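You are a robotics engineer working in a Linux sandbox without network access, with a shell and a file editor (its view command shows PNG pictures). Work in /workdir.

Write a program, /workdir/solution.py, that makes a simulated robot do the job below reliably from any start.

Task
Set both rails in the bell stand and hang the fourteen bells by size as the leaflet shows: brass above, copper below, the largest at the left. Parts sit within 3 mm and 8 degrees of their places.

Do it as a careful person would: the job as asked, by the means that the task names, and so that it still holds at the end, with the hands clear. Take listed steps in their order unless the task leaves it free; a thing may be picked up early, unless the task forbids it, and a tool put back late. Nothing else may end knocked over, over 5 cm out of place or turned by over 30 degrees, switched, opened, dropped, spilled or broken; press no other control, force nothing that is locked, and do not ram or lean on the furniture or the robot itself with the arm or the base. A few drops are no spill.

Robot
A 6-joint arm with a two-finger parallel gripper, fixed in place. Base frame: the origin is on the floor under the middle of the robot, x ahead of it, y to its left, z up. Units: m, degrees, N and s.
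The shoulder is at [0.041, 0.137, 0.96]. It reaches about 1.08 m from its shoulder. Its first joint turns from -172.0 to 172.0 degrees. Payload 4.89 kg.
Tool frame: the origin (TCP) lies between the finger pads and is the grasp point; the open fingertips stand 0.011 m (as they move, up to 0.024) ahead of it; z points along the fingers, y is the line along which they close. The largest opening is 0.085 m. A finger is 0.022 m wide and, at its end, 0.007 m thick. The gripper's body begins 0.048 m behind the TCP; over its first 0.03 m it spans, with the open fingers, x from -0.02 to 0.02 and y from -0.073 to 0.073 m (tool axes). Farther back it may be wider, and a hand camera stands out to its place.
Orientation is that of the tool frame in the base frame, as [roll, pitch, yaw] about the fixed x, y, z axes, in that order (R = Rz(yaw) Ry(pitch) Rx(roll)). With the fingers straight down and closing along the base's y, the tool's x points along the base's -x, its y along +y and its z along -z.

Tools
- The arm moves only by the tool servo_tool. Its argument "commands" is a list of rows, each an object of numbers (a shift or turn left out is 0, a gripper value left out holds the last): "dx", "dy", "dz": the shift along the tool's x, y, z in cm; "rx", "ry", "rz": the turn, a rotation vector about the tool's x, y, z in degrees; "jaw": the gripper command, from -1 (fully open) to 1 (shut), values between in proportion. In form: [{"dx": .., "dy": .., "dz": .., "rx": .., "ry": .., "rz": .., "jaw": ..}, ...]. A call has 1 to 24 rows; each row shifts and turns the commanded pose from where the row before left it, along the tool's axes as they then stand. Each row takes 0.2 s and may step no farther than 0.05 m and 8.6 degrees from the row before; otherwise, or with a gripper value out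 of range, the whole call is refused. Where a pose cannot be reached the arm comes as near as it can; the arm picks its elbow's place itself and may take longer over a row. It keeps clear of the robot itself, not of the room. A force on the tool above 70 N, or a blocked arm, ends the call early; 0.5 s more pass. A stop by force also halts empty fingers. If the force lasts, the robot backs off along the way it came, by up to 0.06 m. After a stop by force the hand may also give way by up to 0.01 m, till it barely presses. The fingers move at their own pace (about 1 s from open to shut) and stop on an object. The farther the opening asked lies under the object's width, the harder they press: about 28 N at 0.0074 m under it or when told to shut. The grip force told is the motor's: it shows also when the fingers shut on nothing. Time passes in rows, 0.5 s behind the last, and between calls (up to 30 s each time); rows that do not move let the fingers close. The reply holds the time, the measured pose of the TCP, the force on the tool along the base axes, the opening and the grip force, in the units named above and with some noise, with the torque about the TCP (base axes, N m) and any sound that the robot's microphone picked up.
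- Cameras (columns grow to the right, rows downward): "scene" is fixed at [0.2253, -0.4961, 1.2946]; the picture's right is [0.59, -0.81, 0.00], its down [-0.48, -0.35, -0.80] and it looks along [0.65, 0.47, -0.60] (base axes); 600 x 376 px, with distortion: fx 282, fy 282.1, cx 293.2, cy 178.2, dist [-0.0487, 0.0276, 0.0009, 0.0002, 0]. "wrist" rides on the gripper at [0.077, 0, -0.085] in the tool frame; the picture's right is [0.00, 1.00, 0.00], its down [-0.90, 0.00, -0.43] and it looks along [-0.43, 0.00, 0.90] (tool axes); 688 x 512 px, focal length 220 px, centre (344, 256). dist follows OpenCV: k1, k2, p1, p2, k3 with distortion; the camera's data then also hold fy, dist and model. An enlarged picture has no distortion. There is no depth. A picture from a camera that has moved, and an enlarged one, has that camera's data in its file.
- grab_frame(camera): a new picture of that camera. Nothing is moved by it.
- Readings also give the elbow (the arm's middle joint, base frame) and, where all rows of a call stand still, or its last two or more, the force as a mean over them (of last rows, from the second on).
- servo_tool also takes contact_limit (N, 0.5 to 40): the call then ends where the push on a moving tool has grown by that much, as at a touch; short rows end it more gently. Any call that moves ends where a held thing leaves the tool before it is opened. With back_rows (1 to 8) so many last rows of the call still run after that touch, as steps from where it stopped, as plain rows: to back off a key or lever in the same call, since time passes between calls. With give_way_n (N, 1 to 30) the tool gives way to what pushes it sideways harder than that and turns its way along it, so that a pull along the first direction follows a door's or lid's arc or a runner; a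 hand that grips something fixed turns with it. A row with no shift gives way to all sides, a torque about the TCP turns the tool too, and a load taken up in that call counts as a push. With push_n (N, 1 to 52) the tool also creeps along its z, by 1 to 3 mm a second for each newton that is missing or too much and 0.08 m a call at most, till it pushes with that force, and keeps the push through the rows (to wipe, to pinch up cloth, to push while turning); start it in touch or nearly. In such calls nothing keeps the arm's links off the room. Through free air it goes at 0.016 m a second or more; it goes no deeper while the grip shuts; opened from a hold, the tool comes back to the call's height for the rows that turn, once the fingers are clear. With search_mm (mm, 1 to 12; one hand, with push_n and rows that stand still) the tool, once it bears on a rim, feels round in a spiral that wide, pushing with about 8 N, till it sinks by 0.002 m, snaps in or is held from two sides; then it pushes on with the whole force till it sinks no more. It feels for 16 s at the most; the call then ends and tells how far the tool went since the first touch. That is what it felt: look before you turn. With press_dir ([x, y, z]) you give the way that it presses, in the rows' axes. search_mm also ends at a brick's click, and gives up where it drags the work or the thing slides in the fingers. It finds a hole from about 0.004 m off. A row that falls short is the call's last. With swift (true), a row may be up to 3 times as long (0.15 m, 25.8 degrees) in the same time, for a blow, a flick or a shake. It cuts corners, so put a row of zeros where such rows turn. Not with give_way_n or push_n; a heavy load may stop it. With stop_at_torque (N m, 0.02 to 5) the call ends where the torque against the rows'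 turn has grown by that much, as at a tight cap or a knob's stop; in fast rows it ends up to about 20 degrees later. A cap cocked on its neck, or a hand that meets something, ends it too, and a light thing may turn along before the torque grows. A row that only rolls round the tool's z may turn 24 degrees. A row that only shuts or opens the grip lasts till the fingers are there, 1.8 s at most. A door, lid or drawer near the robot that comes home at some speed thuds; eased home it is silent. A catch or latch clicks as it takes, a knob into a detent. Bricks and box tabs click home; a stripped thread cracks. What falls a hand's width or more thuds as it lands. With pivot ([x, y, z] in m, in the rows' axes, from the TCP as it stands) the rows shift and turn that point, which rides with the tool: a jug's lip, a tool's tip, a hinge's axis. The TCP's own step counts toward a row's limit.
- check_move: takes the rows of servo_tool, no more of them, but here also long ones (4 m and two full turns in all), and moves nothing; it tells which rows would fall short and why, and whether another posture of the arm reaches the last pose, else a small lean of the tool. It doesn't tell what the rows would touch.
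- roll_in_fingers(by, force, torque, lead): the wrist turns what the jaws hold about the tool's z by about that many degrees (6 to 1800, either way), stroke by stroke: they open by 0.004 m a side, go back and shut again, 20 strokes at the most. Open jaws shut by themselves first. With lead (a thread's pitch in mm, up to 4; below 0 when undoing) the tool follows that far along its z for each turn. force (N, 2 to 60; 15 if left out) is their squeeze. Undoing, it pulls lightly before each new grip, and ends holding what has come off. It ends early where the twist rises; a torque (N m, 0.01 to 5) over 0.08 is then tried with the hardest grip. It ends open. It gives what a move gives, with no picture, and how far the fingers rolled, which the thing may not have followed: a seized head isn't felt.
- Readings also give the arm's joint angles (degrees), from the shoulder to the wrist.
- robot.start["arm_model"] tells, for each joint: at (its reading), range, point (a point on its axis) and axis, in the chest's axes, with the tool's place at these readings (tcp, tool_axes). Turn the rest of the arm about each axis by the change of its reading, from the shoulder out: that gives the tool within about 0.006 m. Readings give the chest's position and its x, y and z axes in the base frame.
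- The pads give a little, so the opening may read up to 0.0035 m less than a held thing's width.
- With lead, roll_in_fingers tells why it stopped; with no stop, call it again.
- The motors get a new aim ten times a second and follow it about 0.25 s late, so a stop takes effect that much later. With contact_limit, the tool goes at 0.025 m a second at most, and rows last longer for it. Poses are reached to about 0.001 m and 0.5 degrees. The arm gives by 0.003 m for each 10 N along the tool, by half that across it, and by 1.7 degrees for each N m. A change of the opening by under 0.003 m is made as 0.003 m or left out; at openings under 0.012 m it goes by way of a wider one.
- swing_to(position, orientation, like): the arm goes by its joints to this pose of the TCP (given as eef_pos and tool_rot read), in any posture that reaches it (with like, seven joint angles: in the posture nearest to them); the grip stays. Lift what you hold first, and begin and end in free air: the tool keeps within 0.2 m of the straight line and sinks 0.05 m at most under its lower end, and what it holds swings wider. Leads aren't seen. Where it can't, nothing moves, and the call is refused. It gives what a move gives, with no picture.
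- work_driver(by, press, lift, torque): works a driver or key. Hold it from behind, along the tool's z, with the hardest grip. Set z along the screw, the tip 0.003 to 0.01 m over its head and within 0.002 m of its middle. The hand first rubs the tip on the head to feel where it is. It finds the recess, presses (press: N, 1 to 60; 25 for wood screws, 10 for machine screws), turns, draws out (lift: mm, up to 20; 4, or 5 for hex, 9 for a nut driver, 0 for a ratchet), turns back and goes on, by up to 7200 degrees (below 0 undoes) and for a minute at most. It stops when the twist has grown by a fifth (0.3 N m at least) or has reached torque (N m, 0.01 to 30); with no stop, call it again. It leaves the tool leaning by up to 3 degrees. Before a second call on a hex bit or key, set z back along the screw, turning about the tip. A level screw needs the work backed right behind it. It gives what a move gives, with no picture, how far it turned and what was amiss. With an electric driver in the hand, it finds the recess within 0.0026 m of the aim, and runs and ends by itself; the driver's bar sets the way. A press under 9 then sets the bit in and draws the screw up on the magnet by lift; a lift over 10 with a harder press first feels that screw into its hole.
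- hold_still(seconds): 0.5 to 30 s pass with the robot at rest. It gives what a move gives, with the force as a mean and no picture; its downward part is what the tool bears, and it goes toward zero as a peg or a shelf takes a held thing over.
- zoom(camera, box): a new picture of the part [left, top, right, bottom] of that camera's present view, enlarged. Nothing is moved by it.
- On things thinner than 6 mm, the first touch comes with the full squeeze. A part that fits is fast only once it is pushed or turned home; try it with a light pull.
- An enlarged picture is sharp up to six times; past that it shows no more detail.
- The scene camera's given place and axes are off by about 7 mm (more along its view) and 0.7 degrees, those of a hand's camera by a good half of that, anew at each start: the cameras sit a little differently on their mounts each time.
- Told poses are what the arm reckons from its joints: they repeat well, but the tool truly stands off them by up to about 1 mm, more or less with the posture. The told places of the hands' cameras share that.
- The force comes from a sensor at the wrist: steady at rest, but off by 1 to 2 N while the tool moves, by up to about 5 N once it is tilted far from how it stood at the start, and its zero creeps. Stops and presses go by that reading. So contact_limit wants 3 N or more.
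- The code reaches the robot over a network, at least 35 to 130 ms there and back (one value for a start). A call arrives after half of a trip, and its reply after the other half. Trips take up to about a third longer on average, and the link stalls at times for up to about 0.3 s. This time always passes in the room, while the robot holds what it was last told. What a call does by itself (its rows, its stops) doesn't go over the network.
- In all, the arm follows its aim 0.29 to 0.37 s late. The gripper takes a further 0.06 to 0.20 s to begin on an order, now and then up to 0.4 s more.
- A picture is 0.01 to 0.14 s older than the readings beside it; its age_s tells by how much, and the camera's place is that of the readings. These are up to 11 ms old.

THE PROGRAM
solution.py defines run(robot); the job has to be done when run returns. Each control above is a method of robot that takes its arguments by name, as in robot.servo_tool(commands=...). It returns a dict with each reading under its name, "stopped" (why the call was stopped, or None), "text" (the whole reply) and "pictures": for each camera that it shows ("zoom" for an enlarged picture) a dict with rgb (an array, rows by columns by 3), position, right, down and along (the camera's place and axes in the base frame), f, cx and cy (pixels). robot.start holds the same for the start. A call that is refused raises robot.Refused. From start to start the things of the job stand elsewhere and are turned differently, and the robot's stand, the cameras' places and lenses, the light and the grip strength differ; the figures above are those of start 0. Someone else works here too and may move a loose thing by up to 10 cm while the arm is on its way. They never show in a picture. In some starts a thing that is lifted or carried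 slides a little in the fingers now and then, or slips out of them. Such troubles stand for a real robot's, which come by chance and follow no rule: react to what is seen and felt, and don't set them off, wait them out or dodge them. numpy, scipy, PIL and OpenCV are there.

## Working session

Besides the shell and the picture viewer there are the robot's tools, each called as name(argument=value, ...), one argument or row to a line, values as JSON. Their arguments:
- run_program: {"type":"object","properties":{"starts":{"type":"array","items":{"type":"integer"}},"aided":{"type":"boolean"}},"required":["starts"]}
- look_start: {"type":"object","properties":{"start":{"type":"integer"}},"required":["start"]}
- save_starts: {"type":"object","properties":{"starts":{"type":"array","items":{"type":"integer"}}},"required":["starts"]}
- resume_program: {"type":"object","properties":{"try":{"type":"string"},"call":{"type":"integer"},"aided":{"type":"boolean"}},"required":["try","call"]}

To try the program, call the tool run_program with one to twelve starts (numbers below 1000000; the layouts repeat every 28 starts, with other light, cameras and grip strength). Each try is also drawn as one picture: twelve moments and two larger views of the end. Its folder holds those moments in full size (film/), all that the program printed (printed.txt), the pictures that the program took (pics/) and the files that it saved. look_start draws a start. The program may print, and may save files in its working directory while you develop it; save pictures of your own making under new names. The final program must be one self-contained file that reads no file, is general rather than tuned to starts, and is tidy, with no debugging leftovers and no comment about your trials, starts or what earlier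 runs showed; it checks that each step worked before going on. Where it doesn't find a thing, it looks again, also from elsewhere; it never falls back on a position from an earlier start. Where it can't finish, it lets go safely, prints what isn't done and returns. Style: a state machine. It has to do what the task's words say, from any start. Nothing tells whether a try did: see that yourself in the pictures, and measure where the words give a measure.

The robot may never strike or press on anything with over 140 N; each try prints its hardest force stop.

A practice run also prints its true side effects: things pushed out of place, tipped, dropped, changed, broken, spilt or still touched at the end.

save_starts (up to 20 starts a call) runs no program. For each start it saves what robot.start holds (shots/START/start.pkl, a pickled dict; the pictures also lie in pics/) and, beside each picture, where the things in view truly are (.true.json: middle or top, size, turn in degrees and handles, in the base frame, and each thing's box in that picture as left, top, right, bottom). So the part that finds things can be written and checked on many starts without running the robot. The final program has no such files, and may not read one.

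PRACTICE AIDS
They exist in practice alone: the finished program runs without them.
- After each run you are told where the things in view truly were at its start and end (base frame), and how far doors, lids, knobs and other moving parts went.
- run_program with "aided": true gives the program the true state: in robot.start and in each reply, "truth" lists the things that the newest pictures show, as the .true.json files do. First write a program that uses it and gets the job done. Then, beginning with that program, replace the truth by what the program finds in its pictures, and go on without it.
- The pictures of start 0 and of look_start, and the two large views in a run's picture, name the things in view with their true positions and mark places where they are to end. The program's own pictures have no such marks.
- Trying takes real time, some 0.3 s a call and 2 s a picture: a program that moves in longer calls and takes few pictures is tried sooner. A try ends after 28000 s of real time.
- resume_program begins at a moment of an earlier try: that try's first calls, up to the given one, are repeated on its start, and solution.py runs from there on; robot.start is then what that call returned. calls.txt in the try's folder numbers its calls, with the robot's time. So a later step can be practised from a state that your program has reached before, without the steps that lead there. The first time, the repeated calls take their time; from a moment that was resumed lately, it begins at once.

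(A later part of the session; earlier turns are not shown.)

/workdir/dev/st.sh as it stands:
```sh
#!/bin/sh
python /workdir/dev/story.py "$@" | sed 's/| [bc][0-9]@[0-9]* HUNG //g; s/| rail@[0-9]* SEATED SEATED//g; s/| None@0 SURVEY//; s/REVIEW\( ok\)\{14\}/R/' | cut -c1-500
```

run_program(
  starts=[2015,2016,2017,2018,2019,2020,2021,2022,2023,2024,2025,2026],
)

```text
start 2015: the program ran to its end; ended at 750 s after 440 calls; force stops 0; side effects: none; picture: runs/030_start2015/film.png
truly, at the start (base frame, m): bell stand middle [0.785, -0.016, 0.845], turned -96.0 degrees; hook rail middle [0.547, -0.016, 0.769], turned -90.0 degrees; hook rail middle [0.607, -0.016, 0.769], turned -90.0 degrees; brass cone bell middle [0.675, 0.402, 0.779], turned -90.0 degrees; brass cone bell middle [0.59, 0.297, 0.778], turned -90.0 degrees; brass cone bell middle [0.773, 0.415, 0.776], turned -51.0 degrees; brass cone bell middle [0.675, 0.282, 0.774], turned -90.0 degrees; brass cone bell middle [0.73, 0.342, 0.772], turned -90.0 degrees; brass cone bell middle [0.785, 0.287, 0.77], turned -90.0 degrees; brass cone bell middle [0.617, 0.372, 0.768], turned 121.0 degrees; copper cow bell middle [0.797, -0.421, 0.779], turned -92.0 degrees; copper cow bell middle [0.595, -0.307, 0.777], turned -173.0 degrees; copper cow bell middle [0.662, -0.34, 0.775], turned -173.0 degrees; copper cow bell middle [0.743, -0.364, 0.773], turned -92.0 degrees; copper cow bell middle [0.8, -0.311, 0.771], turned -92.0 degrees; copper cow bell middle [0.599, -0.395, 0.769], turned -41.0 degrees
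truly, at the end (base frame, m): bell stand middle [0.785, -0.016, 0.845], turned -96.0 degrees; hook rail middle [0.753, -0.011, 0.836], turned -96.0 degrees; hook rail middle [0.817, -0.019, 0.936], turned -96.0 degrees; brass cone bell middle [0.828, 0.149, 0.902], turned -92.0 degrees; brass cone bell middle [0.823, 0.093, 0.904], turned -96.0 degrees; brass cone bell middle [0.816, 0.038, 0.906], turned -96.0 degrees; brass cone bell middle [0.81, -0.018, 0.908], turned -96.0 degrees; brass cone bell middle [0.804, -0.074, 0.91], turned -96.0 degrees; brass cone bell middle [0.797, -0.13, 0.912], turned -97.0 degrees; brass cone bell middle [0.792, -0.185, 0.914], turned 83.0 degrees; copper cow bell middle [0.764, 0.156, 0.803], turned -97.0 degrees; copper cow bell middle [0.758, 0.101, 0.805], turned 83.0 degrees; copper cow bell middle [0.751, 0.045, 0.807], turned -95.0 degrees; copper cow bell middle [0.745, -0.011, 0.809], turned -97.0 degrees; copper cow bell middle [0.739, -0.066, 0.811], turned -97.0 degrees; copper cow bell middle [0.733, -0.122, 0.812], turned -96.0 degrees
brass bell 1 has slipped out of the fingers
brass bell 5 has slipped out of the fingers
brass bell 6 has slipped out of the fingers
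Both rails are set and all fourteen bells hang.

start 2016: the program ran to its end; ended at 673 s after 357 calls; force stops 0; side effects: none; picture: runs/030_start2016/film.png
truly, at the start (base frame, m): bell stand middle [0.735, 0.04, 0.845], turned -90.0 degrees; hook rail middle [0.505, 0.039, 0.769], turned -88.0 degrees; hook rail middle [0.565, 0.041, 0.769], turned -88.0 degrees; brass cone bell middle [0.6, 0.459, 0.779], turned 66.0 degrees; brass cone bell middle [0.551, 0.336, 0.778], turned 46.0 degrees; brass cone bell middle [0.744, 0.46, 0.776], turned -99.0 degrees; brass cone bell middle [0.637, 0.33, 0.774], turned -163.0 degrees; brass cone bell middle [0.681, 0.395, 0.772], turned -96.0 degrees; brass cone bell middle [0.73, 0.335, 0.77], turned -96.0 degrees; brass cone bell middle [0.534, 0.434, 0.768], turned 93.0 degrees; copper cow bell middle [0.735, -0.367, 0.779], turned -90.0 degrees; copper cow bell middle [0.559, -0.265, 0.777], turned -98.0 degrees; copper cow bell middle [0.639, -0.283, 0.775], turned -87.0 degrees; copper cow bell middle [0.693, -0.306, 0.773], turned -62.0 degrees; copper cow bell middle [0.746, -0.275, 0.771], turned -76.0 degrees; copper cow bell middle [0.54, -0.357, 0.769], turned -90.0 degrees
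truly, at the end (base frame, m): bell stand middle [0.735, 0.04, 0.845], turned -90.0 degrees; hook rail middle [0.702, 0.041, 0.836], turned -90.0 degrees; hook rail middle [0.767, 0.041, 0.936], turned -90.0 degrees; brass cone bell middle [0.759, 0.209, 0.902], turned -92.0 degrees; brass cone bell middle [0.76, 0.153, 0.904], turned -89.0 degrees; brass cone bell middle [0.759, 0.097, 0.906], turned 88.0 degrees; brass cone bell middle [0.76, 0.041, 0.908], turned -93.0 degrees; brass cone bell middle [0.761, -0.015, 0.91], turned 90.0 degrees; brass cone bell middle [0.76, -0.071, 0.912], turned 90.0 degrees; brass cone bell middle [0.761, -0.127, 0.914], turned -91.0 degrees; copper cow bell middle [0.695, 0.209, 0.803], turned -91.0 degrees; copper cow bell middle [0.695, 0.153, 0.805], turned -88.0 degrees; copper cow bell middle [0.694, 0.097, 0.807], turned -89.0 degrees; copper cow bell middle [0.695, 0.041, 0.809], turned -90.0 degrees; copper cow bell middle [0.694, -0.015, 0.811], turned -92.0 degrees; copper cow bell middle [0.695, -0.071, 0.812], turned 92.0 degrees
Both rails are set and all fourteen bells hang.

start 2017: the program ran to its end; ended at 621 s after 349 calls; force stops 0; side effects: none; picture: runs/030_start2017/film.png
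truly, at the start (base frame, m): bell stand middle [0.799, -0.024, 0.845], turned -91.0 degrees; hook rail middle [0.557, -0.011, 0.769], turned -94.0 degrees; hook rail middle [0.617, -0.015, 0.769], turned -94.0 degrees; brass cone bell middle [0.711, 0.426, 0.779], turned 46.0 degrees; brass cone bell middle [0.599, 0.312, 0.778], turned -89.0 degrees; brass cone bell middle [0.792, 0.416, 0.776], turned -89.0 degrees; brass cone bell middle [0.675, 0.327, 0.774], turned 7.0 degrees; brass cone bell middle [0.738, 0.36, 0.772], turned -89.0 degrees; brass cone bell middle [0.763, 0.282, 0.77], turned -135.0 degrees; brass cone bell middle [0.58, 0.424, 0.768], turned -126.0 degrees; copper cow bell middle [0.76, -0.421, 0.779], turned 149.0 degrees; copper cow bell middle [0.607, -0.3, 0.777], turned 92.0 degrees; copper cow bell middle [0.669, -0.285, 0.775], turned 12.0 degrees; copper cow bell middle [0.73, -0.362, 0.773], turned -90.0 degrees; copper cow bell middle [0.785, -0.346, 0.771], turned 113.0 degrees; copper cow bell middle [0.573, -0.421, 0.769], turned -124.0 degrees
truly, at the end (base frame, m): bell stand middle [0.799, -0.024, 0.845], turned -91.0 degrees; hook rail middle [0.766, -0.024, 0.836], turned -91.0 degrees; hook rail middle [0.831, -0.024, 0.936], turned -91.0 degrees; brass cone bell middle [0.826, 0.144, 0.902], turned -90.0 degrees; brass cone bell middle [0.826, 0.088, 0.904], turned -91.0 degrees; brass cone bell middle [0.824, 0.032, 0.906], turned -91.0 degrees; brass cone bell middle [0.824, -0.024, 0.908], turned -91.0 degrees; brass cone bell middle [0.823, -0.08, 0.91], turned -92.0 degrees; brass cone bell middle [0.822, -0.136, 0.912], turned -91.0 degrees; brass cone bell middle [0.823, -0.192, 0.914], turned -91.0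 degrees; copper cow bell middle [0.761, 0.144, 0.803], turned 88.0 degrees; copper cow bell middle [0.76, 0.088, 0.805], turned 90.0 degrees; copper cow bell middle [0.759, 0.032, 0.807], turned 91.0 degrees; copper cow bell middle [0.758, -0.024, 0.809], turned -92.0 degrees; copper cow bell middle [0.757, -0.08, 0.811], turned 89.0 degrees; copper cow bell middle [0.756, -0.136, 0.813], turned -93.0 degrees
Both rails are set and all fourteen bells hang.

start 2018: the program ran to its end; ended at 634 s after 357 calls; force stops 0; side effects: none; picture: runs/030_start2018/film.png
truly, at the start (base frame, m): bell stand middle [0.791, -0.099, 0.845], turned -94.0 degrees; hook rail middle [0.567, -0.089, 0.769], turned -88.0 degrees; hook rail middle [0.627, -0.088, 0.769], turned -88.0 degrees; brass cone bell middle [0.666, 0.315, 0.779], turned -92.0 degrees; brass cone bell middle [0.596, 0.215, 0.778], turned -71.0 degrees; brass cone bell middle [0.794, 0.303, 0.776], turned -38.0 degrees; brass cone bell middle [0.663, 0.179, 0.774], turned 54.0 degrees; brass cone bell middle [0.718, 0.253, 0.772], turned -92.0 degrees; brass cone bell middle [0.772, 0.196, 0.77], turned -92.0 degrees; brass cone bell middle [0.58, 0.303, 0.768], turned -92.0 degrees; copper cow bell middle [0.788, -0.525, 0.779], turned -55.0 degrees; copper cow bell middle [0.594, -0.422, 0.777], turned -88.0 degrees; copper cow bell middle [0.653, -0.396, 0.775], turned -28.0 degrees; copper cow bell middle [0.722, -0.492, 0.773], turned -168.0 degrees; copper cow bell middle [0.813, -0.435, 0.771], turned -107.0 degrees; copper cow bell middle [0.597, -0.512, 0.769], turned -88.0 degrees
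truly, at the end (base frame, m): bell stand middle [0.791, -0.099, 0.845], turned -94.0 degrees; hook rail middle [0.759, -0.097, 0.836], turned -94.0 degrees; hook rail middle [0.824, -0.101, 0.936], turned -94.0 degrees; brass cone bell middle [0.829, 0.067, 0.902], turned -94.0 degrees; brass cone bell middle [0.826, 0.011, 0.904], turned -95.0 degrees; brass cone bell middle [0.821, -0.044, 0.906], turned 86.0 degrees; brass cone bell middle [0.817, -0.1, 0.908], turned 85.0 degrees; brass cone bell middle [0.813, -0.156, 0.91], turned -94.0 degrees; brass cone bell middle [0.808, -0.212, 0.912], turned -94.0 degrees; brass cone bell middle [0.805, -0.268, 0.914], turned -95.0 degrees; copper cow bell middle [0.764, 0.071, 0.803], turned -93.0 degrees; copper cow bell middle [0.76, 0.016, 0.805], turned -93.0 degrees; copper cow bell middle [0.755, -0.041, 0.807], turned -94.0 degrees; copper cow bell middle [0.751, -0.096, 0.809], turned -95.0 degrees; copper cow bell middle [0.747, -0.152, 0.811], turned -94.0 degrees; copper cow bell middle [0.742, -0.208, 0.812], turned 86.0 degrees
Both rails are set and all fourteen bells hang.

start 2019: the program ran to its end; ended at 607 s after 352 calls; force stops 0; side effects: none; picture: runs/030_start2019/film.png
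truly, at the start (base frame, m): bell stand middle [0.792, -0.052, 0.845], turned -88.0 degrees; hook rail middle [0.561, -0.075, 0.769], turned -89.0 degrees; hook rail middle [0.621, -0.074, 0.769], turned -89.0 degrees; brass cone bell middle [0.67, 0.363, 0.779], turned -84.0 degrees; brass cone bell middle [0.597, 0.25, 0.778], turned -84.0 degrees; brass cone bell middle [0.786, 0.344, 0.776], turned 73.0 degrees; brass cone bell middle [0.668, 0.259, 0.774], turned -173.0 degrees; brass cone bell middle [0.731, 0.309, 0.772], turned -84.0 degrees; brass cone bell middle [0.766, 0.241, 0.77], turned 146.0 degrees; brass cone bell middle [0.587, 0.34, 0.768], turned -84.0 degrees; copper cow bell middle [0.785, -0.467, 0.779], turned -90.0 degrees; copper cow bell middle [0.61, -0.384, 0.777], turned -102.0 degrees; copper cow bell middle [0.674, -0.378, 0.775], turned -179.0 degrees; copper cow bell middle [0.73, -0.412, 0.773], turned -90.0 degrees; copper cow bell middle [0.785, -0.357, 0.771], turned -90.0 degrees; copper cow bell middle [0.611, -0.459, 0.769], turned -71.0 degrees
truly, at the end (base frame, m): bell stand middle [0.792, -0.052, 0.845], turned -88.0 degrees; hook rail middle [0.759, -0.053, 0.836], turned -88.0 degrees; hook rail middle [0.824, -0.05, 0.936], turned -88.0 degrees; brass cone bell middle [0.812, 0.117, 0.902], turned -88.0 degrees; brass cone bell middle [0.814, 0.061, 0.904], turned -88.0 degrees; brass cone bell middle [0.815, 0.005, 0.906], turned -89.0 degrees; brass cone bell middle [0.817, -0.051, 0.908], turned 91.0 degrees; brass cone bell middle [0.819, -0.107, 0.91], turned -89.0 degrees; brass cone bell middle [0.82, -0.163, 0.912], turned -89.0 degrees; brass cone bell middle [0.822, -0.219, 0.914], turned -88.0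 degrees; copper cow bell middle [0.747, 0.115, 0.803], turned -89.0 degrees; copper cow bell middle [0.748, 0.059, 0.805], turned -86.0 degrees; copper cow bell middle [0.75, 0.003, 0.807], turned 92.0 degrees; copper cow bell middle [0.752, -0.053, 0.809], turned -89.0 degrees; copper cow bell middle [0.753, -0.109, 0.811], turned -88.0 degrees; copper cow bell middle [0.754, -0.165, 0.812], turned 91.0 degrees
Both rails are set and all fourteen bells hang.

start 2020: the program ran to its end; ended at 915 s after 495 calls; force stops 0; side effects: none; picture: runs/030_start2020/film.png
truly, at the start (base frame, m): bell stand middle [0.948, -0.017, 0.845], turned -86.0 degrees; hook rail middle [0.703, -0.019, 0.769], turned -89.0 degrees; hook rail middle [0.763, -0.019, 0.769], turned -89.0 degrees; brass cone bell middle [0.811, 0.404, 0.779], turned -178.0 degrees; brass cone bell middle [0.753, 0.292, 0.778], turned -88.0 degrees; brass cone bell middle [0.957, 0.403, 0.776], turned -114.0 degrees; brass cone bell middle [0.838, 0.28, 0.774], turned -88.0 degrees; brass cone bell middle [0.891, 0.342, 0.772], turned -88.0 degrees; brass cone bell middle [0.919, 0.288, 0.77], turned 113.0 degrees; brass cone bell middle [0.729, 0.368, 0.768], turned 129.0 degrees; copper cow bell middle [0.938, -0.417, 0.779], turned -90.0 degrees; copper cow bell middle [0.776, -0.32, 0.777], turned 167.0 degrees; copper cow bell middle [0.851, -0.302, 0.775], turned -142.0 degrees; copper cow bell middle [0.887, -0.372, 0.773], turned 127.0 degrees; copper cow bell middle [0.958, -0.345, 0.771], turned 158.0 degrees; copper cow bell middle [0.743, -0.409, 0.769], turned -90.0 degrees
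truly, at the end (base frame, m): bell stand middle [0.947, -0.017, 0.845], turned -86.0 degrees; hook rail middle [0.915, -0.02, 0.836], turned -86.0 degrees; hook rail middle [0.98, -0.015, 0.936], turned -86.0 degrees; brass cone bell middle [0.961, 0.152, 0.902], turned -86.0 degrees; brass cone bell middle [0.965, 0.096, 0.904], turned -86.0 degrees; brass cone bell middle [0.969, 0.04, 0.906], turned 94.0 degrees; brass cone bell middle [0.973, -0.016, 0.908], turned -86.0 degrees; brass cone bell middle [0.976, -0.072, 0.91], turned -86.0 degrees; brass cone bell middle [0.98, -0.127, 0.912], turned 94.0 degrees; brass cone bell middle [0.983, -0.184, 0.913], turned 94.0 degrees; copper cow bell middle [0.896, 0.147, 0.803], turned -87.0 degrees; copper cow bell middle [0.9, 0.092, 0.805], turned -86.0 degrees; copper cow bell middle [0.904, 0.036, 0.807], turned -87.0 degrees; copper cow bell middle [0.907, -0.02, 0.809], turned 95.0 degrees; copper cow bell middle [0.911, -0.076, 0.811], turned 94.0 degrees; copper cow bell middle [0.916, -0.132, 0.813], turned 94.0 degrees
brass bell 3 has slipped out of the fingers
brass bell 3 has slipped out of the fingers
brass bell 7 has slipped out of the fingers
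copper bell 2 has slipped out of the fingers
Both rails are set and all fourteen bells hang.

start 2021: the program ran to its end; ended at 627 s after 350 calls; force stops 0; side effects: none; picture: runs/030_start2021/film.png
truly, at the start (base frame, m): bell stand middle [0.935, -0.01, 0.845], turned -90.0 degrees; hook rail middle [0.716, -0.019, 0.769], turned -87.0 degrees; hook rail middle [0.776, -0.017, 0.769], turned -87.0 degrees; brass cone bell middle [0.825, 0.402, 0.779], turned -90.0 degrees; brass cone bell middle [0.74, 0.297, 0.778], turned -90.0 degrees; brass cone bell middle [0.938, 0.415, 0.776], turned 33.0 degrees; brass cone bell middle [0.825, 0.282, 0.774], turned -90.0 degrees; brass cone bell middle [0.88, 0.342, 0.772], turned -90.0 degrees; brass cone bell middle [0.935, 0.287, 0.77], turned -90.0 degrees; brass cone bell middle [0.74, 0.387, 0.768], turned -90.0 degrees; copper cow bell middle [0.926, -0.411, 0.779], turned -73.0 degrees; copper cow bell middle [0.712, -0.345, 0.777], turned -83.0 degrees; copper cow bell middle [0.772, -0.309, 0.775], turned -26.0 degrees; copper cow bell middle [0.856, -0.372, 0.773], turned -83.0 degrees; copper cow bell middle [0.926, -0.31, 0.771], turned 173.0 degrees; copper cow bell middle [0.743, -0.419, 0.769], turned -88.0 degrees
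truly, at the end (base frame, m): bell stand middle [0.935, -0.01, 0.845], turned -90.0 degrees; hook rail middle [0.902, -0.009, 0.836], turned -90.0 degrees; hook rail middle [0.967, -0.01, 0.936], turned -90.0 degrees; brass cone bell middle [0.961, 0.157, 0.902], turned -90.0 degrees; brass cone bell middle [0.961, 0.102, 0.904], turned -91.0 degrees; brass cone bell middle [0.96, 0.045, 0.906], turned 90.0 degrees; brass cone bell middle [0.96, -0.01, 0.908], turned -91.0 degrees; brass cone bell middle [0.959, -0.066, 0.91], turned -90.0 degrees; brass cone bell middle [0.96, -0.122, 0.912], turned -90.0 degrees; brass cone bell middle [0.96, -0.178, 0.914], turned -90.0 degrees; copper cow bell middle [0.895, 0.158, 0.803], turned -90.0 degrees; copper cow bell middle [0.894, 0.103, 0.805], turned -86.0 degrees; copper cow bell middle [0.895, 0.046, 0.807], turned -89.0 degrees; copper cow bell middle [0.895, -0.009, 0.809], turned -90.0 degrees; copper cow bell middle [0.896, -0.065, 0.811], turned 90.0 degrees; copper cow bell middle [0.894, -0.121, 0.812], turned -90.0 degrees
Both rails are set and all fourteen bells hang.

start 2022: the program ran to its end; ended at 615 s after 352 calls; force stops 0; side effects: none; picture: runs/030_start2022/film.png
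truly, at the start (base frame, m): bell stand middle [0.885, 0.04, 0.845], turned -90.0 degrees; hook rail middle [0.636, 0.007, 0.76], turned -94.0 degrees; hook rail middle [0.727, 0.04, 0.769], turned -90.0 degrees; brass cone bell middle [0.789, 0.463, 0.779], turned 164.0 degrees; brass cone bell middle [0.705, 0.37, 0.778], turned -42.0 degrees; brass cone bell middle [0.962, 0.422, 0.77], turned -169.0 degrees; brass cone bell middle [0.775, 0.332, 0.774], turned -90.0 degrees; brass cone bell middle [0.83, 0.392, 0.772], turned -90.0 degrees; brass cone bell middle [0.885, 0.337, 0.77], turned -90.0 degrees; brass cone bell middle [0.666, 0.446, 0.768], turned -180.0 degrees; copper cow bell middle [0.885, -0.367, 0.779], turned -90.0 degrees; copper cow bell middle [0.675, -0.281, 0.777], turned 149.0 degrees; copper cow bell middle [0.751, -0.267, 0.775], turned -40.0 degrees; copper cow bell middle [0.83, -0.312, 0.773], turned -90.0 degrees; copper cow bell middle [0.908, -0.283, 0.771], turned -10.0 degrees; copper cow bell middle [0.666, -0.35, 0.769], turned 44.0 degrees
truly, at the end (base frame, m): bell stand middle [0.885, 0.04, 0.845], turned -90.0 degrees; hook rail middle [0.917, 0.04, 0.936], turned -90.0 degrees; hook rail middle [0.852, 0.04, 0.836], turned -90.0 degrees; brass cone bell middle [0.91, 0.208, 0.902], turned 90.0 degrees; brass cone bell middle [0.911, 0.152, 0.904], turned 90.0 degrees; brass cone bell middle [0.91, 0.096, 0.906], turned 90.0 degrees; brass cone bell middle [0.91, 0.04, 0.908], turned -91.0 degrees; brass cone bell middle [0.91, -0.016, 0.91], turned -90.0 degrees; brass cone bell middle [0.909, -0.072, 0.912], turned -90.0 degrees; brass cone bell middle [0.91, -0.128, 0.913], turned 90.0 degrees; copper cow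 bell middle [0.845, 0.208, 0.803], turned -92.0 degrees; copper cow bell middle [0.845, 0.152, 0.805], turned -90.0 degrees; copper cow bell middle [0.844, 0.096, 0.807], turned 90.0 degrees; copper cow bell middle [0.845, 0.04, 0.809], turned -90.0 degrees; copper cow bell middle [0.844, -0.016, 0.811], turned -90.0 degrees; copper cow bell middle [0.845, -0.072, 0.812], turned 89.0 degrees
Both rails are set and all fourteen bells hang.

start 2023: the program ran to its end; ended at 670 s after 364 calls; force stops 0; side effects: none; picture: runs/030_start2023/film.png
truly, at the start (base frame, m): bell stand middle [0.737, 0.051, 0.845], turned -89.0 degrees; hook rail middle [0.519, 0.03, 0.769], turned -94.0 degrees; hook rail middle [0.579, 0.026, 0.769], turned -94.0 degrees; brass cone bell middle [0.642, 0.441, 0.779], turned -49.0 degrees; brass cone bell middle [0.549, 0.325, 0.778], turned 55.0 degrees; brass cone bell middle [0.821, 0.446, 0.77], turned 179.0 degrees; brass cone bell middle [0.631, 0.35, 0.774], turned -120.0 degrees; brass cone bell middle [0.71, 0.393, 0.772], turned -3.0 degrees; brass cone bell middle [0.734, 0.347, 0.77], turned -89.0 degrees; brass cone bell middle [0.537, 0.443, 0.768], turned -89.0 degrees; copper cow bell middle [0.735, -0.367, 0.779], turned -90.0 degrees; copper cow bell middle [0.54, -0.267, 0.777], turned -90.0 degrees; copper cow bell middle [0.606, -0.256, 0.775], turned 95.0 degrees; copper cow bell middle [0.68, -0.312, 0.773], turned -90.0 degrees; copper cow bell middle [0.735, -0.257, 0.771], turned -90.0 degrees; copper cow bell middle [0.54, -0.357, 0.769], turned -90.0 degrees
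truly, at the end (base frame, m): bell stand middle [0.737, 0.051, 0.845], turned -89.0 degrees; hook rail middle [0.704, 0.051, 0.836], turned -89.0 degrees; hook rail middle [0.769, 0.052, 0.936], turned -89.0 degrees; brass cone bell middle [0.76, 0.22, 0.902], turned -89.0 degrees; brass cone bell middle [0.762, 0.164, 0.904], turned -90.0 degrees; brass cone bell middle [0.762, 0.108, 0.906], turned 91.0 degrees; brass cone bell middle [0.763, 0.052, 0.908], turned 90.0 degrees; brass cone bell middle [0.763, -0.004, 0.91], turned 92.0 degrees; brass cone bell middle [0.763, -0.06, 0.912], turned -89.0 degrees; brass cone bell middle [0.764, -0.116, 0.913], turned -88.0 degrees; copper cow bell middle [0.695, 0.219, 0.803], turned -89.0 degrees; copper cow bell middle [0.695, 0.163, 0.805], turned 93.0 degrees; copper cow bell middle [0.696, 0.107, 0.807], turned 91.0 degrees; copper cow bell middle [0.696, 0.051, 0.809], turned -88.0 degrees; copper cow bell middle [0.697, -0.005, 0.811], turned -90.0 degrees; copper cow bell middle [0.699, -0.061, 0.813], turned 91.0 degrees
Both rails are set and all fourteen bells hang.

start 2024: the program ran to its end; ended at 777 s after 433 calls; force stops 0; side effects: none; picture: runs/030_start2024/film.png
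truly, at the start (base frame, m): bell stand middle [0.835, -0.007, 0.845], turned -95.0 degrees; hook rail middle [0.592, -0.001, 0.769], turned -90.0 degrees; hook rail middle [0.652, 0.0, 0.769], turned -90.0 degrees; brass cone bell middle [0.725, 0.402, 0.779], turned -90.0 degrees; brass cone bell middle [0.66, 0.291, 0.778], turned 36.0 degrees; brass cone bell middle [0.813, 0.41, 0.776], turned 12.0 degrees; brass cone bell middle [0.725, 0.282, 0.774], turned -90.0 degrees; brass cone bell middle [0.78, 0.342, 0.772], turned -90.0 degrees; brass cone bell middle [0.835, 0.287, 0.77], turned -90.0 degrees; brass cone bell middle [0.64, 0.387, 0.768], turned -90.0 degrees; copper cow bell middle [0.808, -0.41, 0.779], turned -88.0 degrees; copper cow bell middle [0.61, -0.316, 0.777], turned -88.0 degrees; copper cow bell middle [0.729, -0.279, 0.775], turned 173.0 degrees; copper cow bell middle [0.751, -0.357, 0.773], turned -88.0 degrees; copper cow bell middle [0.82, -0.325, 0.771], turned -153.0 degrees; copper cow bell middle [0.613, -0.406, 0.769], turned -88.0 degrees
truly, at the end (base frame, m): bell stand middle [0.835, -0.007, 0.845], turned -95.0 degrees; hook rail middle [0.803, -0.003, 0.836], turned -95.0 degrees; hook rail middle [0.867, -0.01, 0.936], turned -95.0 degrees; brass cone bell middle [0.875, 0.158, 0.902], turned 85.0 degrees; brass cone bell middle [0.87, 0.102, 0.904], turned -95.0 degrees; brass cone bell middle [0.865, 0.046, 0.906], turned 84.0 degrees; brass cone bell middle [0.86, -0.009, 0.908], turned -95.0 degrees; brass cone bell middle [0.855, -0.065, 0.91], turned -95.0 degrees; brass cone bell middle [0.85, -0.121, 0.912], turned -95.0 degrees; brass cone bell middle [0.845, -0.177, 0.914], turned -95.0 degrees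; copper cow bell middle [0.81, 0.164, 0.803], turned -96.0 degrees; copper cow bell middle [0.804, 0.109, 0.805], turned -99.0 degrees; copper cow bell middle [0.8, 0.053, 0.807], turned 86.0 degrees; copper cow bell middle [0.795, -0.003, 0.809], turned -95.0 degrees; copper cow bell middle [0.79, -0.059, 0.811], turned 86.0 degrees; copper cow bell middle [0.785, -0.114, 0.812], turned 85.0 degrees
copper bell 1 has slipped out of the fingers
copper bell 6 has slipped out of the fingers
Both rails are set and all fourteen bells hang.

start 2025: the program ran to its end; ended at 609 s after 351 calls; force stops 0; side effects: none; picture: runs/030_start2025/film.png
truly, at the start (base frame, m): bell stand middle [0.789, -0.053, 0.845], turned -92.0 degrees; hook rail middle [0.567, -0.057, 0.769], turned -88.0 degrees; hook rail middle [0.627, -0.055, 0.769], turned -88.0 degrees; brass cone bell middle [0.659, 0.362, 0.779], turned 80.0 degrees; brass cone bell middle [0.59, 0.247, 0.778], turned -90.0 degrees; brass cone bell middle [0.791, 0.313, 0.776], turned -64.0 degrees; brass cone bell middle [0.681, 0.24, 0.774], turned -4.0 degrees; brass cone bell middle [0.73, 0.292, 0.772], turned -90.0 degrees; brass cone bell middle [0.785, 0.237, 0.77], turned -90.0 degrees; brass cone bell middle [0.526, 0.315, 0.762], turned 151.0 degrees; copper cow bell middle [0.725, -0.484, 0.779], turned 164.0 degrees; copper cow bell middle [0.567, -0.369, 0.777], turned -93.0 degrees; copper cow bell middle [0.63, -0.359, 0.775], turned 50.0 degrees; copper cow bell middle [0.702, -0.408, 0.773], turned -5.0 degrees; copper cow bell middle [0.732, -0.344, 0.771], turned 68.0 degrees; copper cow bell middle [0.597, -0.45, 0.769], turned -28.0 degrees
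truly, at the end (base frame, m): bell stand middle [0.788, -0.053, 0.845], turned -92.0 degrees; hook rail middle [0.756, -0.052, 0.836], turned -92.0 degrees; hook rail middle [0.821, -0.054, 0.936], turned -92.0 degrees; brass cone bell middle [0.819, 0.114, 0.902], turned -92.0 degrees; brass cone bell middle [0.817, 0.058, 0.904], turned -92.0 degrees; brass cone bell middle [0.815, 0.002, 0.906], turned -93.0 degrees; brass cone bell middle [0.814, -0.054, 0.908], turned -94.0 degrees; brass cone bell middle [0.811, -0.11, 0.91], turned -93.0 degrees; brass cone bell middle [0.81, -0.166, 0.912], turned -92.0 degrees; brass cone bell middle [0.808, -0.222, 0.914], turned 88.0 degrees; copper cow bell middle [0.754, 0.116, 0.803], turned 89.0 degrees; copper cow bell middle [0.752, 0.06, 0.805], turned 89.0 degrees; copper cow bell middle [0.75, 0.004, 0.807], turned 89.0 degrees; copper cow bell middle [0.748, -0.052, 0.809], turned 89.0 degrees; copper cow bell middle [0.746, -0.108, 0.811], turned 87.0 degrees; copper cow bell middle [0.744, -0.164, 0.812], turned -91.0 degrees
Both rails are set and all fourteen bells hang.

start 2026: the program ran to its end; ended at 664 s after 364 calls; force stops 0; side effects: none; picture: runs/030_start2026/film.png
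truly, at the start (base frame, m): bell stand middle [0.845, -0.002, 0.845], turned -92.0 degrees; hook rail middle [0.618, -0.018, 0.769], turned -88.0 degrees; hook rail middle [0.678, -0.016, 0.769], turned -88.0 degrees; brass cone bell middle [0.72, 0.388, 0.779], turned 175.0 degrees; brass cone bell middle [0.64, 0.321, 0.778], turned -94.0 degrees; brass cone bell middle [0.851, 0.404, 0.776], turned -163.0 degrees; brass cone bell middle [0.72, 0.318, 0.774], turned 56.0 degrees; brass cone bell middle [0.783, 0.356, 0.772], turned -94.0 degrees; brass cone bell middle [0.797, 0.298, 0.77], turned 159.0 degrees; brass cone bell middle [0.661, 0.392, 0.768], turned -138.0 degrees; copper cow bell middle [0.835, -0.417, 0.779], turned -90.0 degrees; copper cow bell middle [0.622, -0.323, 0.777], turned 35.0 degrees; copper cow bell middle [0.725, -0.302, 0.775], turned -90.0 degrees; copper cow bell middle [0.78, -0.362, 0.773], turned -90.0 degrees; copper cow bell middle [0.835, -0.307, 0.771], turned -90.0 degrees; copper cow bell middle [0.64, -0.407, 0.769], turned -90.0 degrees
truly, at the end (base frame, m): bell stand middle [0.845, -0.002, 0.845], turned -92.0 degrees; hook rail middle [0.813, -0.001, 0.836], turned -92.0 degrees; hook rail middle [0.877, -0.003, 0.936], turned -92.0 degrees; brass cone bell middle [0.876, 0.165, 0.902], turned -91.0 degrees; brass cone bell middle [0.874, 0.109, 0.904], turned 87.0 degrees; brass cone bell middle [0.872, 0.053, 0.906], turned 88.0 degrees; brass cone bell middle [0.87, -0.003, 0.908], turned -94.0 degrees; brass cone bell middle [0.868, -0.059, 0.91], turned 89.0 degrees; brass cone bell middle [0.866, -0.115, 0.912], turned 88.0 degrees; brass cone bell middle [0.863, -0.171, 0.913], turned 88.0 degrees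; copper cow bell middle [0.812, 0.167, 0.803], turned -92.0 degrees; copper cow bell middle [0.809, 0.112, 0.805], turned 90.0 degrees; copper cow bell middle [0.807, 0.055, 0.807], turned -91.0 degrees; copper cow bell middle [0.804, 0.0, 0.809], turned -92.0 degrees; copper cow bell middle [0.803, -0.057, 0.811], turned -93.0 degrees; copper cow bell middle [0.801, -0.112, 0.813], turned 87.0 degrees
Both rails are set and all fourteen bells hang.
```

```bash
cd /workdir && ls runs/030_start2015 runs/030_start2015/film; cmp solution.py dev/solution_final_a.py && echo same; python - <<'E'
import glob,os,cv2,numpy as np
ims=[]
for d in sorted(glob.glob('runs/030_start*')):
    fs=sorted(glob.glob(d+'/pics/*.png'),key=lambda f:int(os.path.basename(f).split('_')[0]))
    im=cv2.resize(cv2.rotate(cv2.imread(fs[-3]),cv2.ROTATE_180),(400,298),interpolation=cv2.INTER_AREA)
    cv2.putText(im,d[-4:],(5,20),0,0.7,(0,255,255),2); ims.append(im)
cv2.imwrite('/tmp/ends.png',np.vstack([np.hstack(ims[i:i+4]) for i in (0,4,8)]))
E
```

```text
runs/030_start2015:
calls.txt
film
film.png
pics
printed.txt
solution.py

runs/030_start2015/film:
00_0s.png
01_24s.png
02_85s.png
03_111s.png
04_142s.png
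05_177s.png
06_240s.png
07_299s.png
08_369s.png
09_465s.png
10_611s.png
11_750s.png
same
```

View /tmp/ends.png

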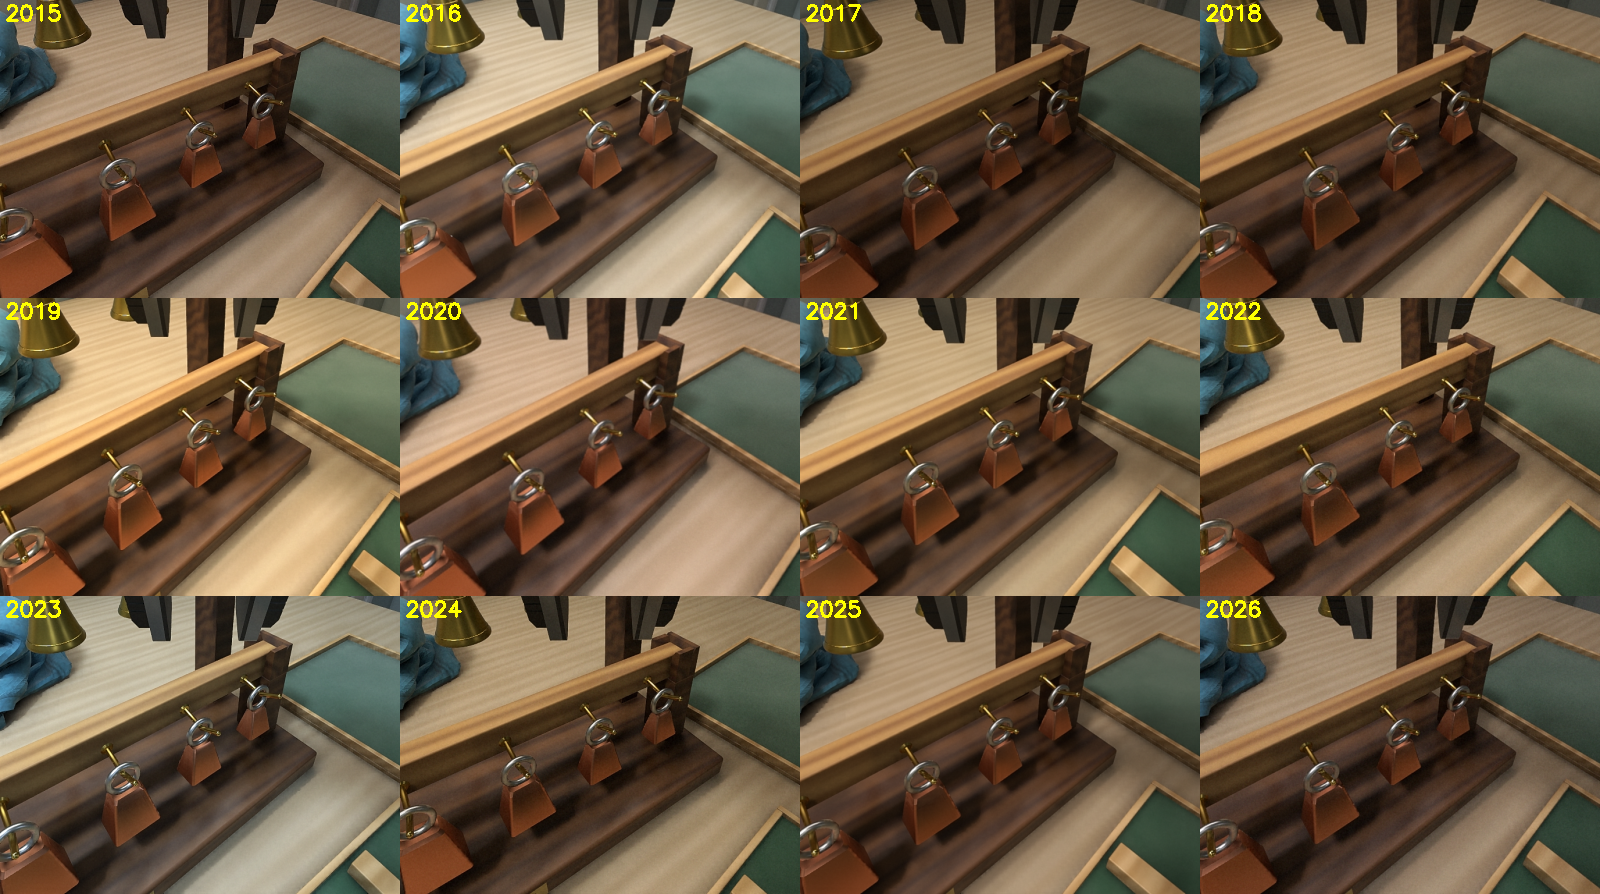

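View /workdir/runs/030_start2020/film.png

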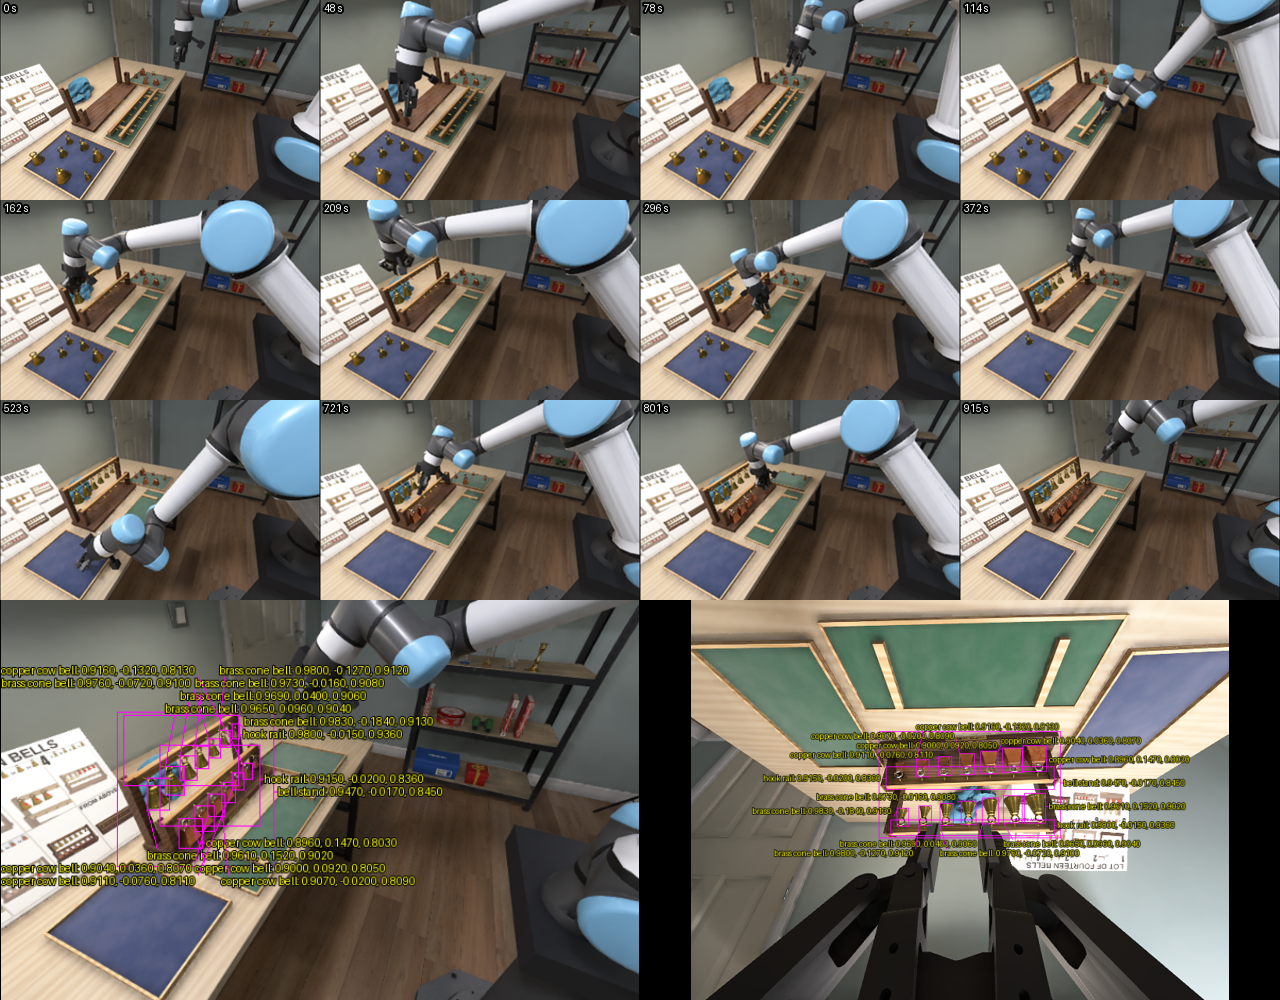

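```bash
cd /workdir && grep -c slipped runs/030_*/printed.txt | tr '\n' ' '; echo; for f in $(grep -L "all fourteen" runs/015_*/printed.txt); do echo $f; tail -n 8 $f | cut -c1-200; d=$(basename $(dirname $f)); dev/st.sh $d | cut -c1-700; done
```

```text
runs/030_start2015/printed.txt:3 runs/030_start2016/printed.txt:0 runs/030_start2017/printed.txt:0 runs/030_start2018/printed.txt:0 runs/030_start2019/printed.txt:0 runs/030_start2020/printed.txt:4 runs/030_start2021/printed.txt:0 runs/030_start2022/printed.txt:0 runs/030_start2023/printed.txt:0 runs/030_start2024/printed.txt:2 runs/030_start2025/printed.txt:0 runs/030_start2026/printed.txt:0 
runs/015_start26/printed.txt
SEARCH: brass bell 1 was not found
SEARCH: brass bell 1 was not found
Not done: brass bell 1
015_start26   | b1@85 P ?95 (-176,337,58u) P c H BAD ?119 BAD NONE stuck | b2@189 P c H BAD P c H BAD P c H BAD HUNG | b1@485 ?485 ok REVIEW BAD BAD ok ok ok ok ok ok ok ok ok ok ok ok ok ?509 BAD NONE stuck REVIEW ok ok ok ok ok ok ok ok ok ok ok ok ok
```

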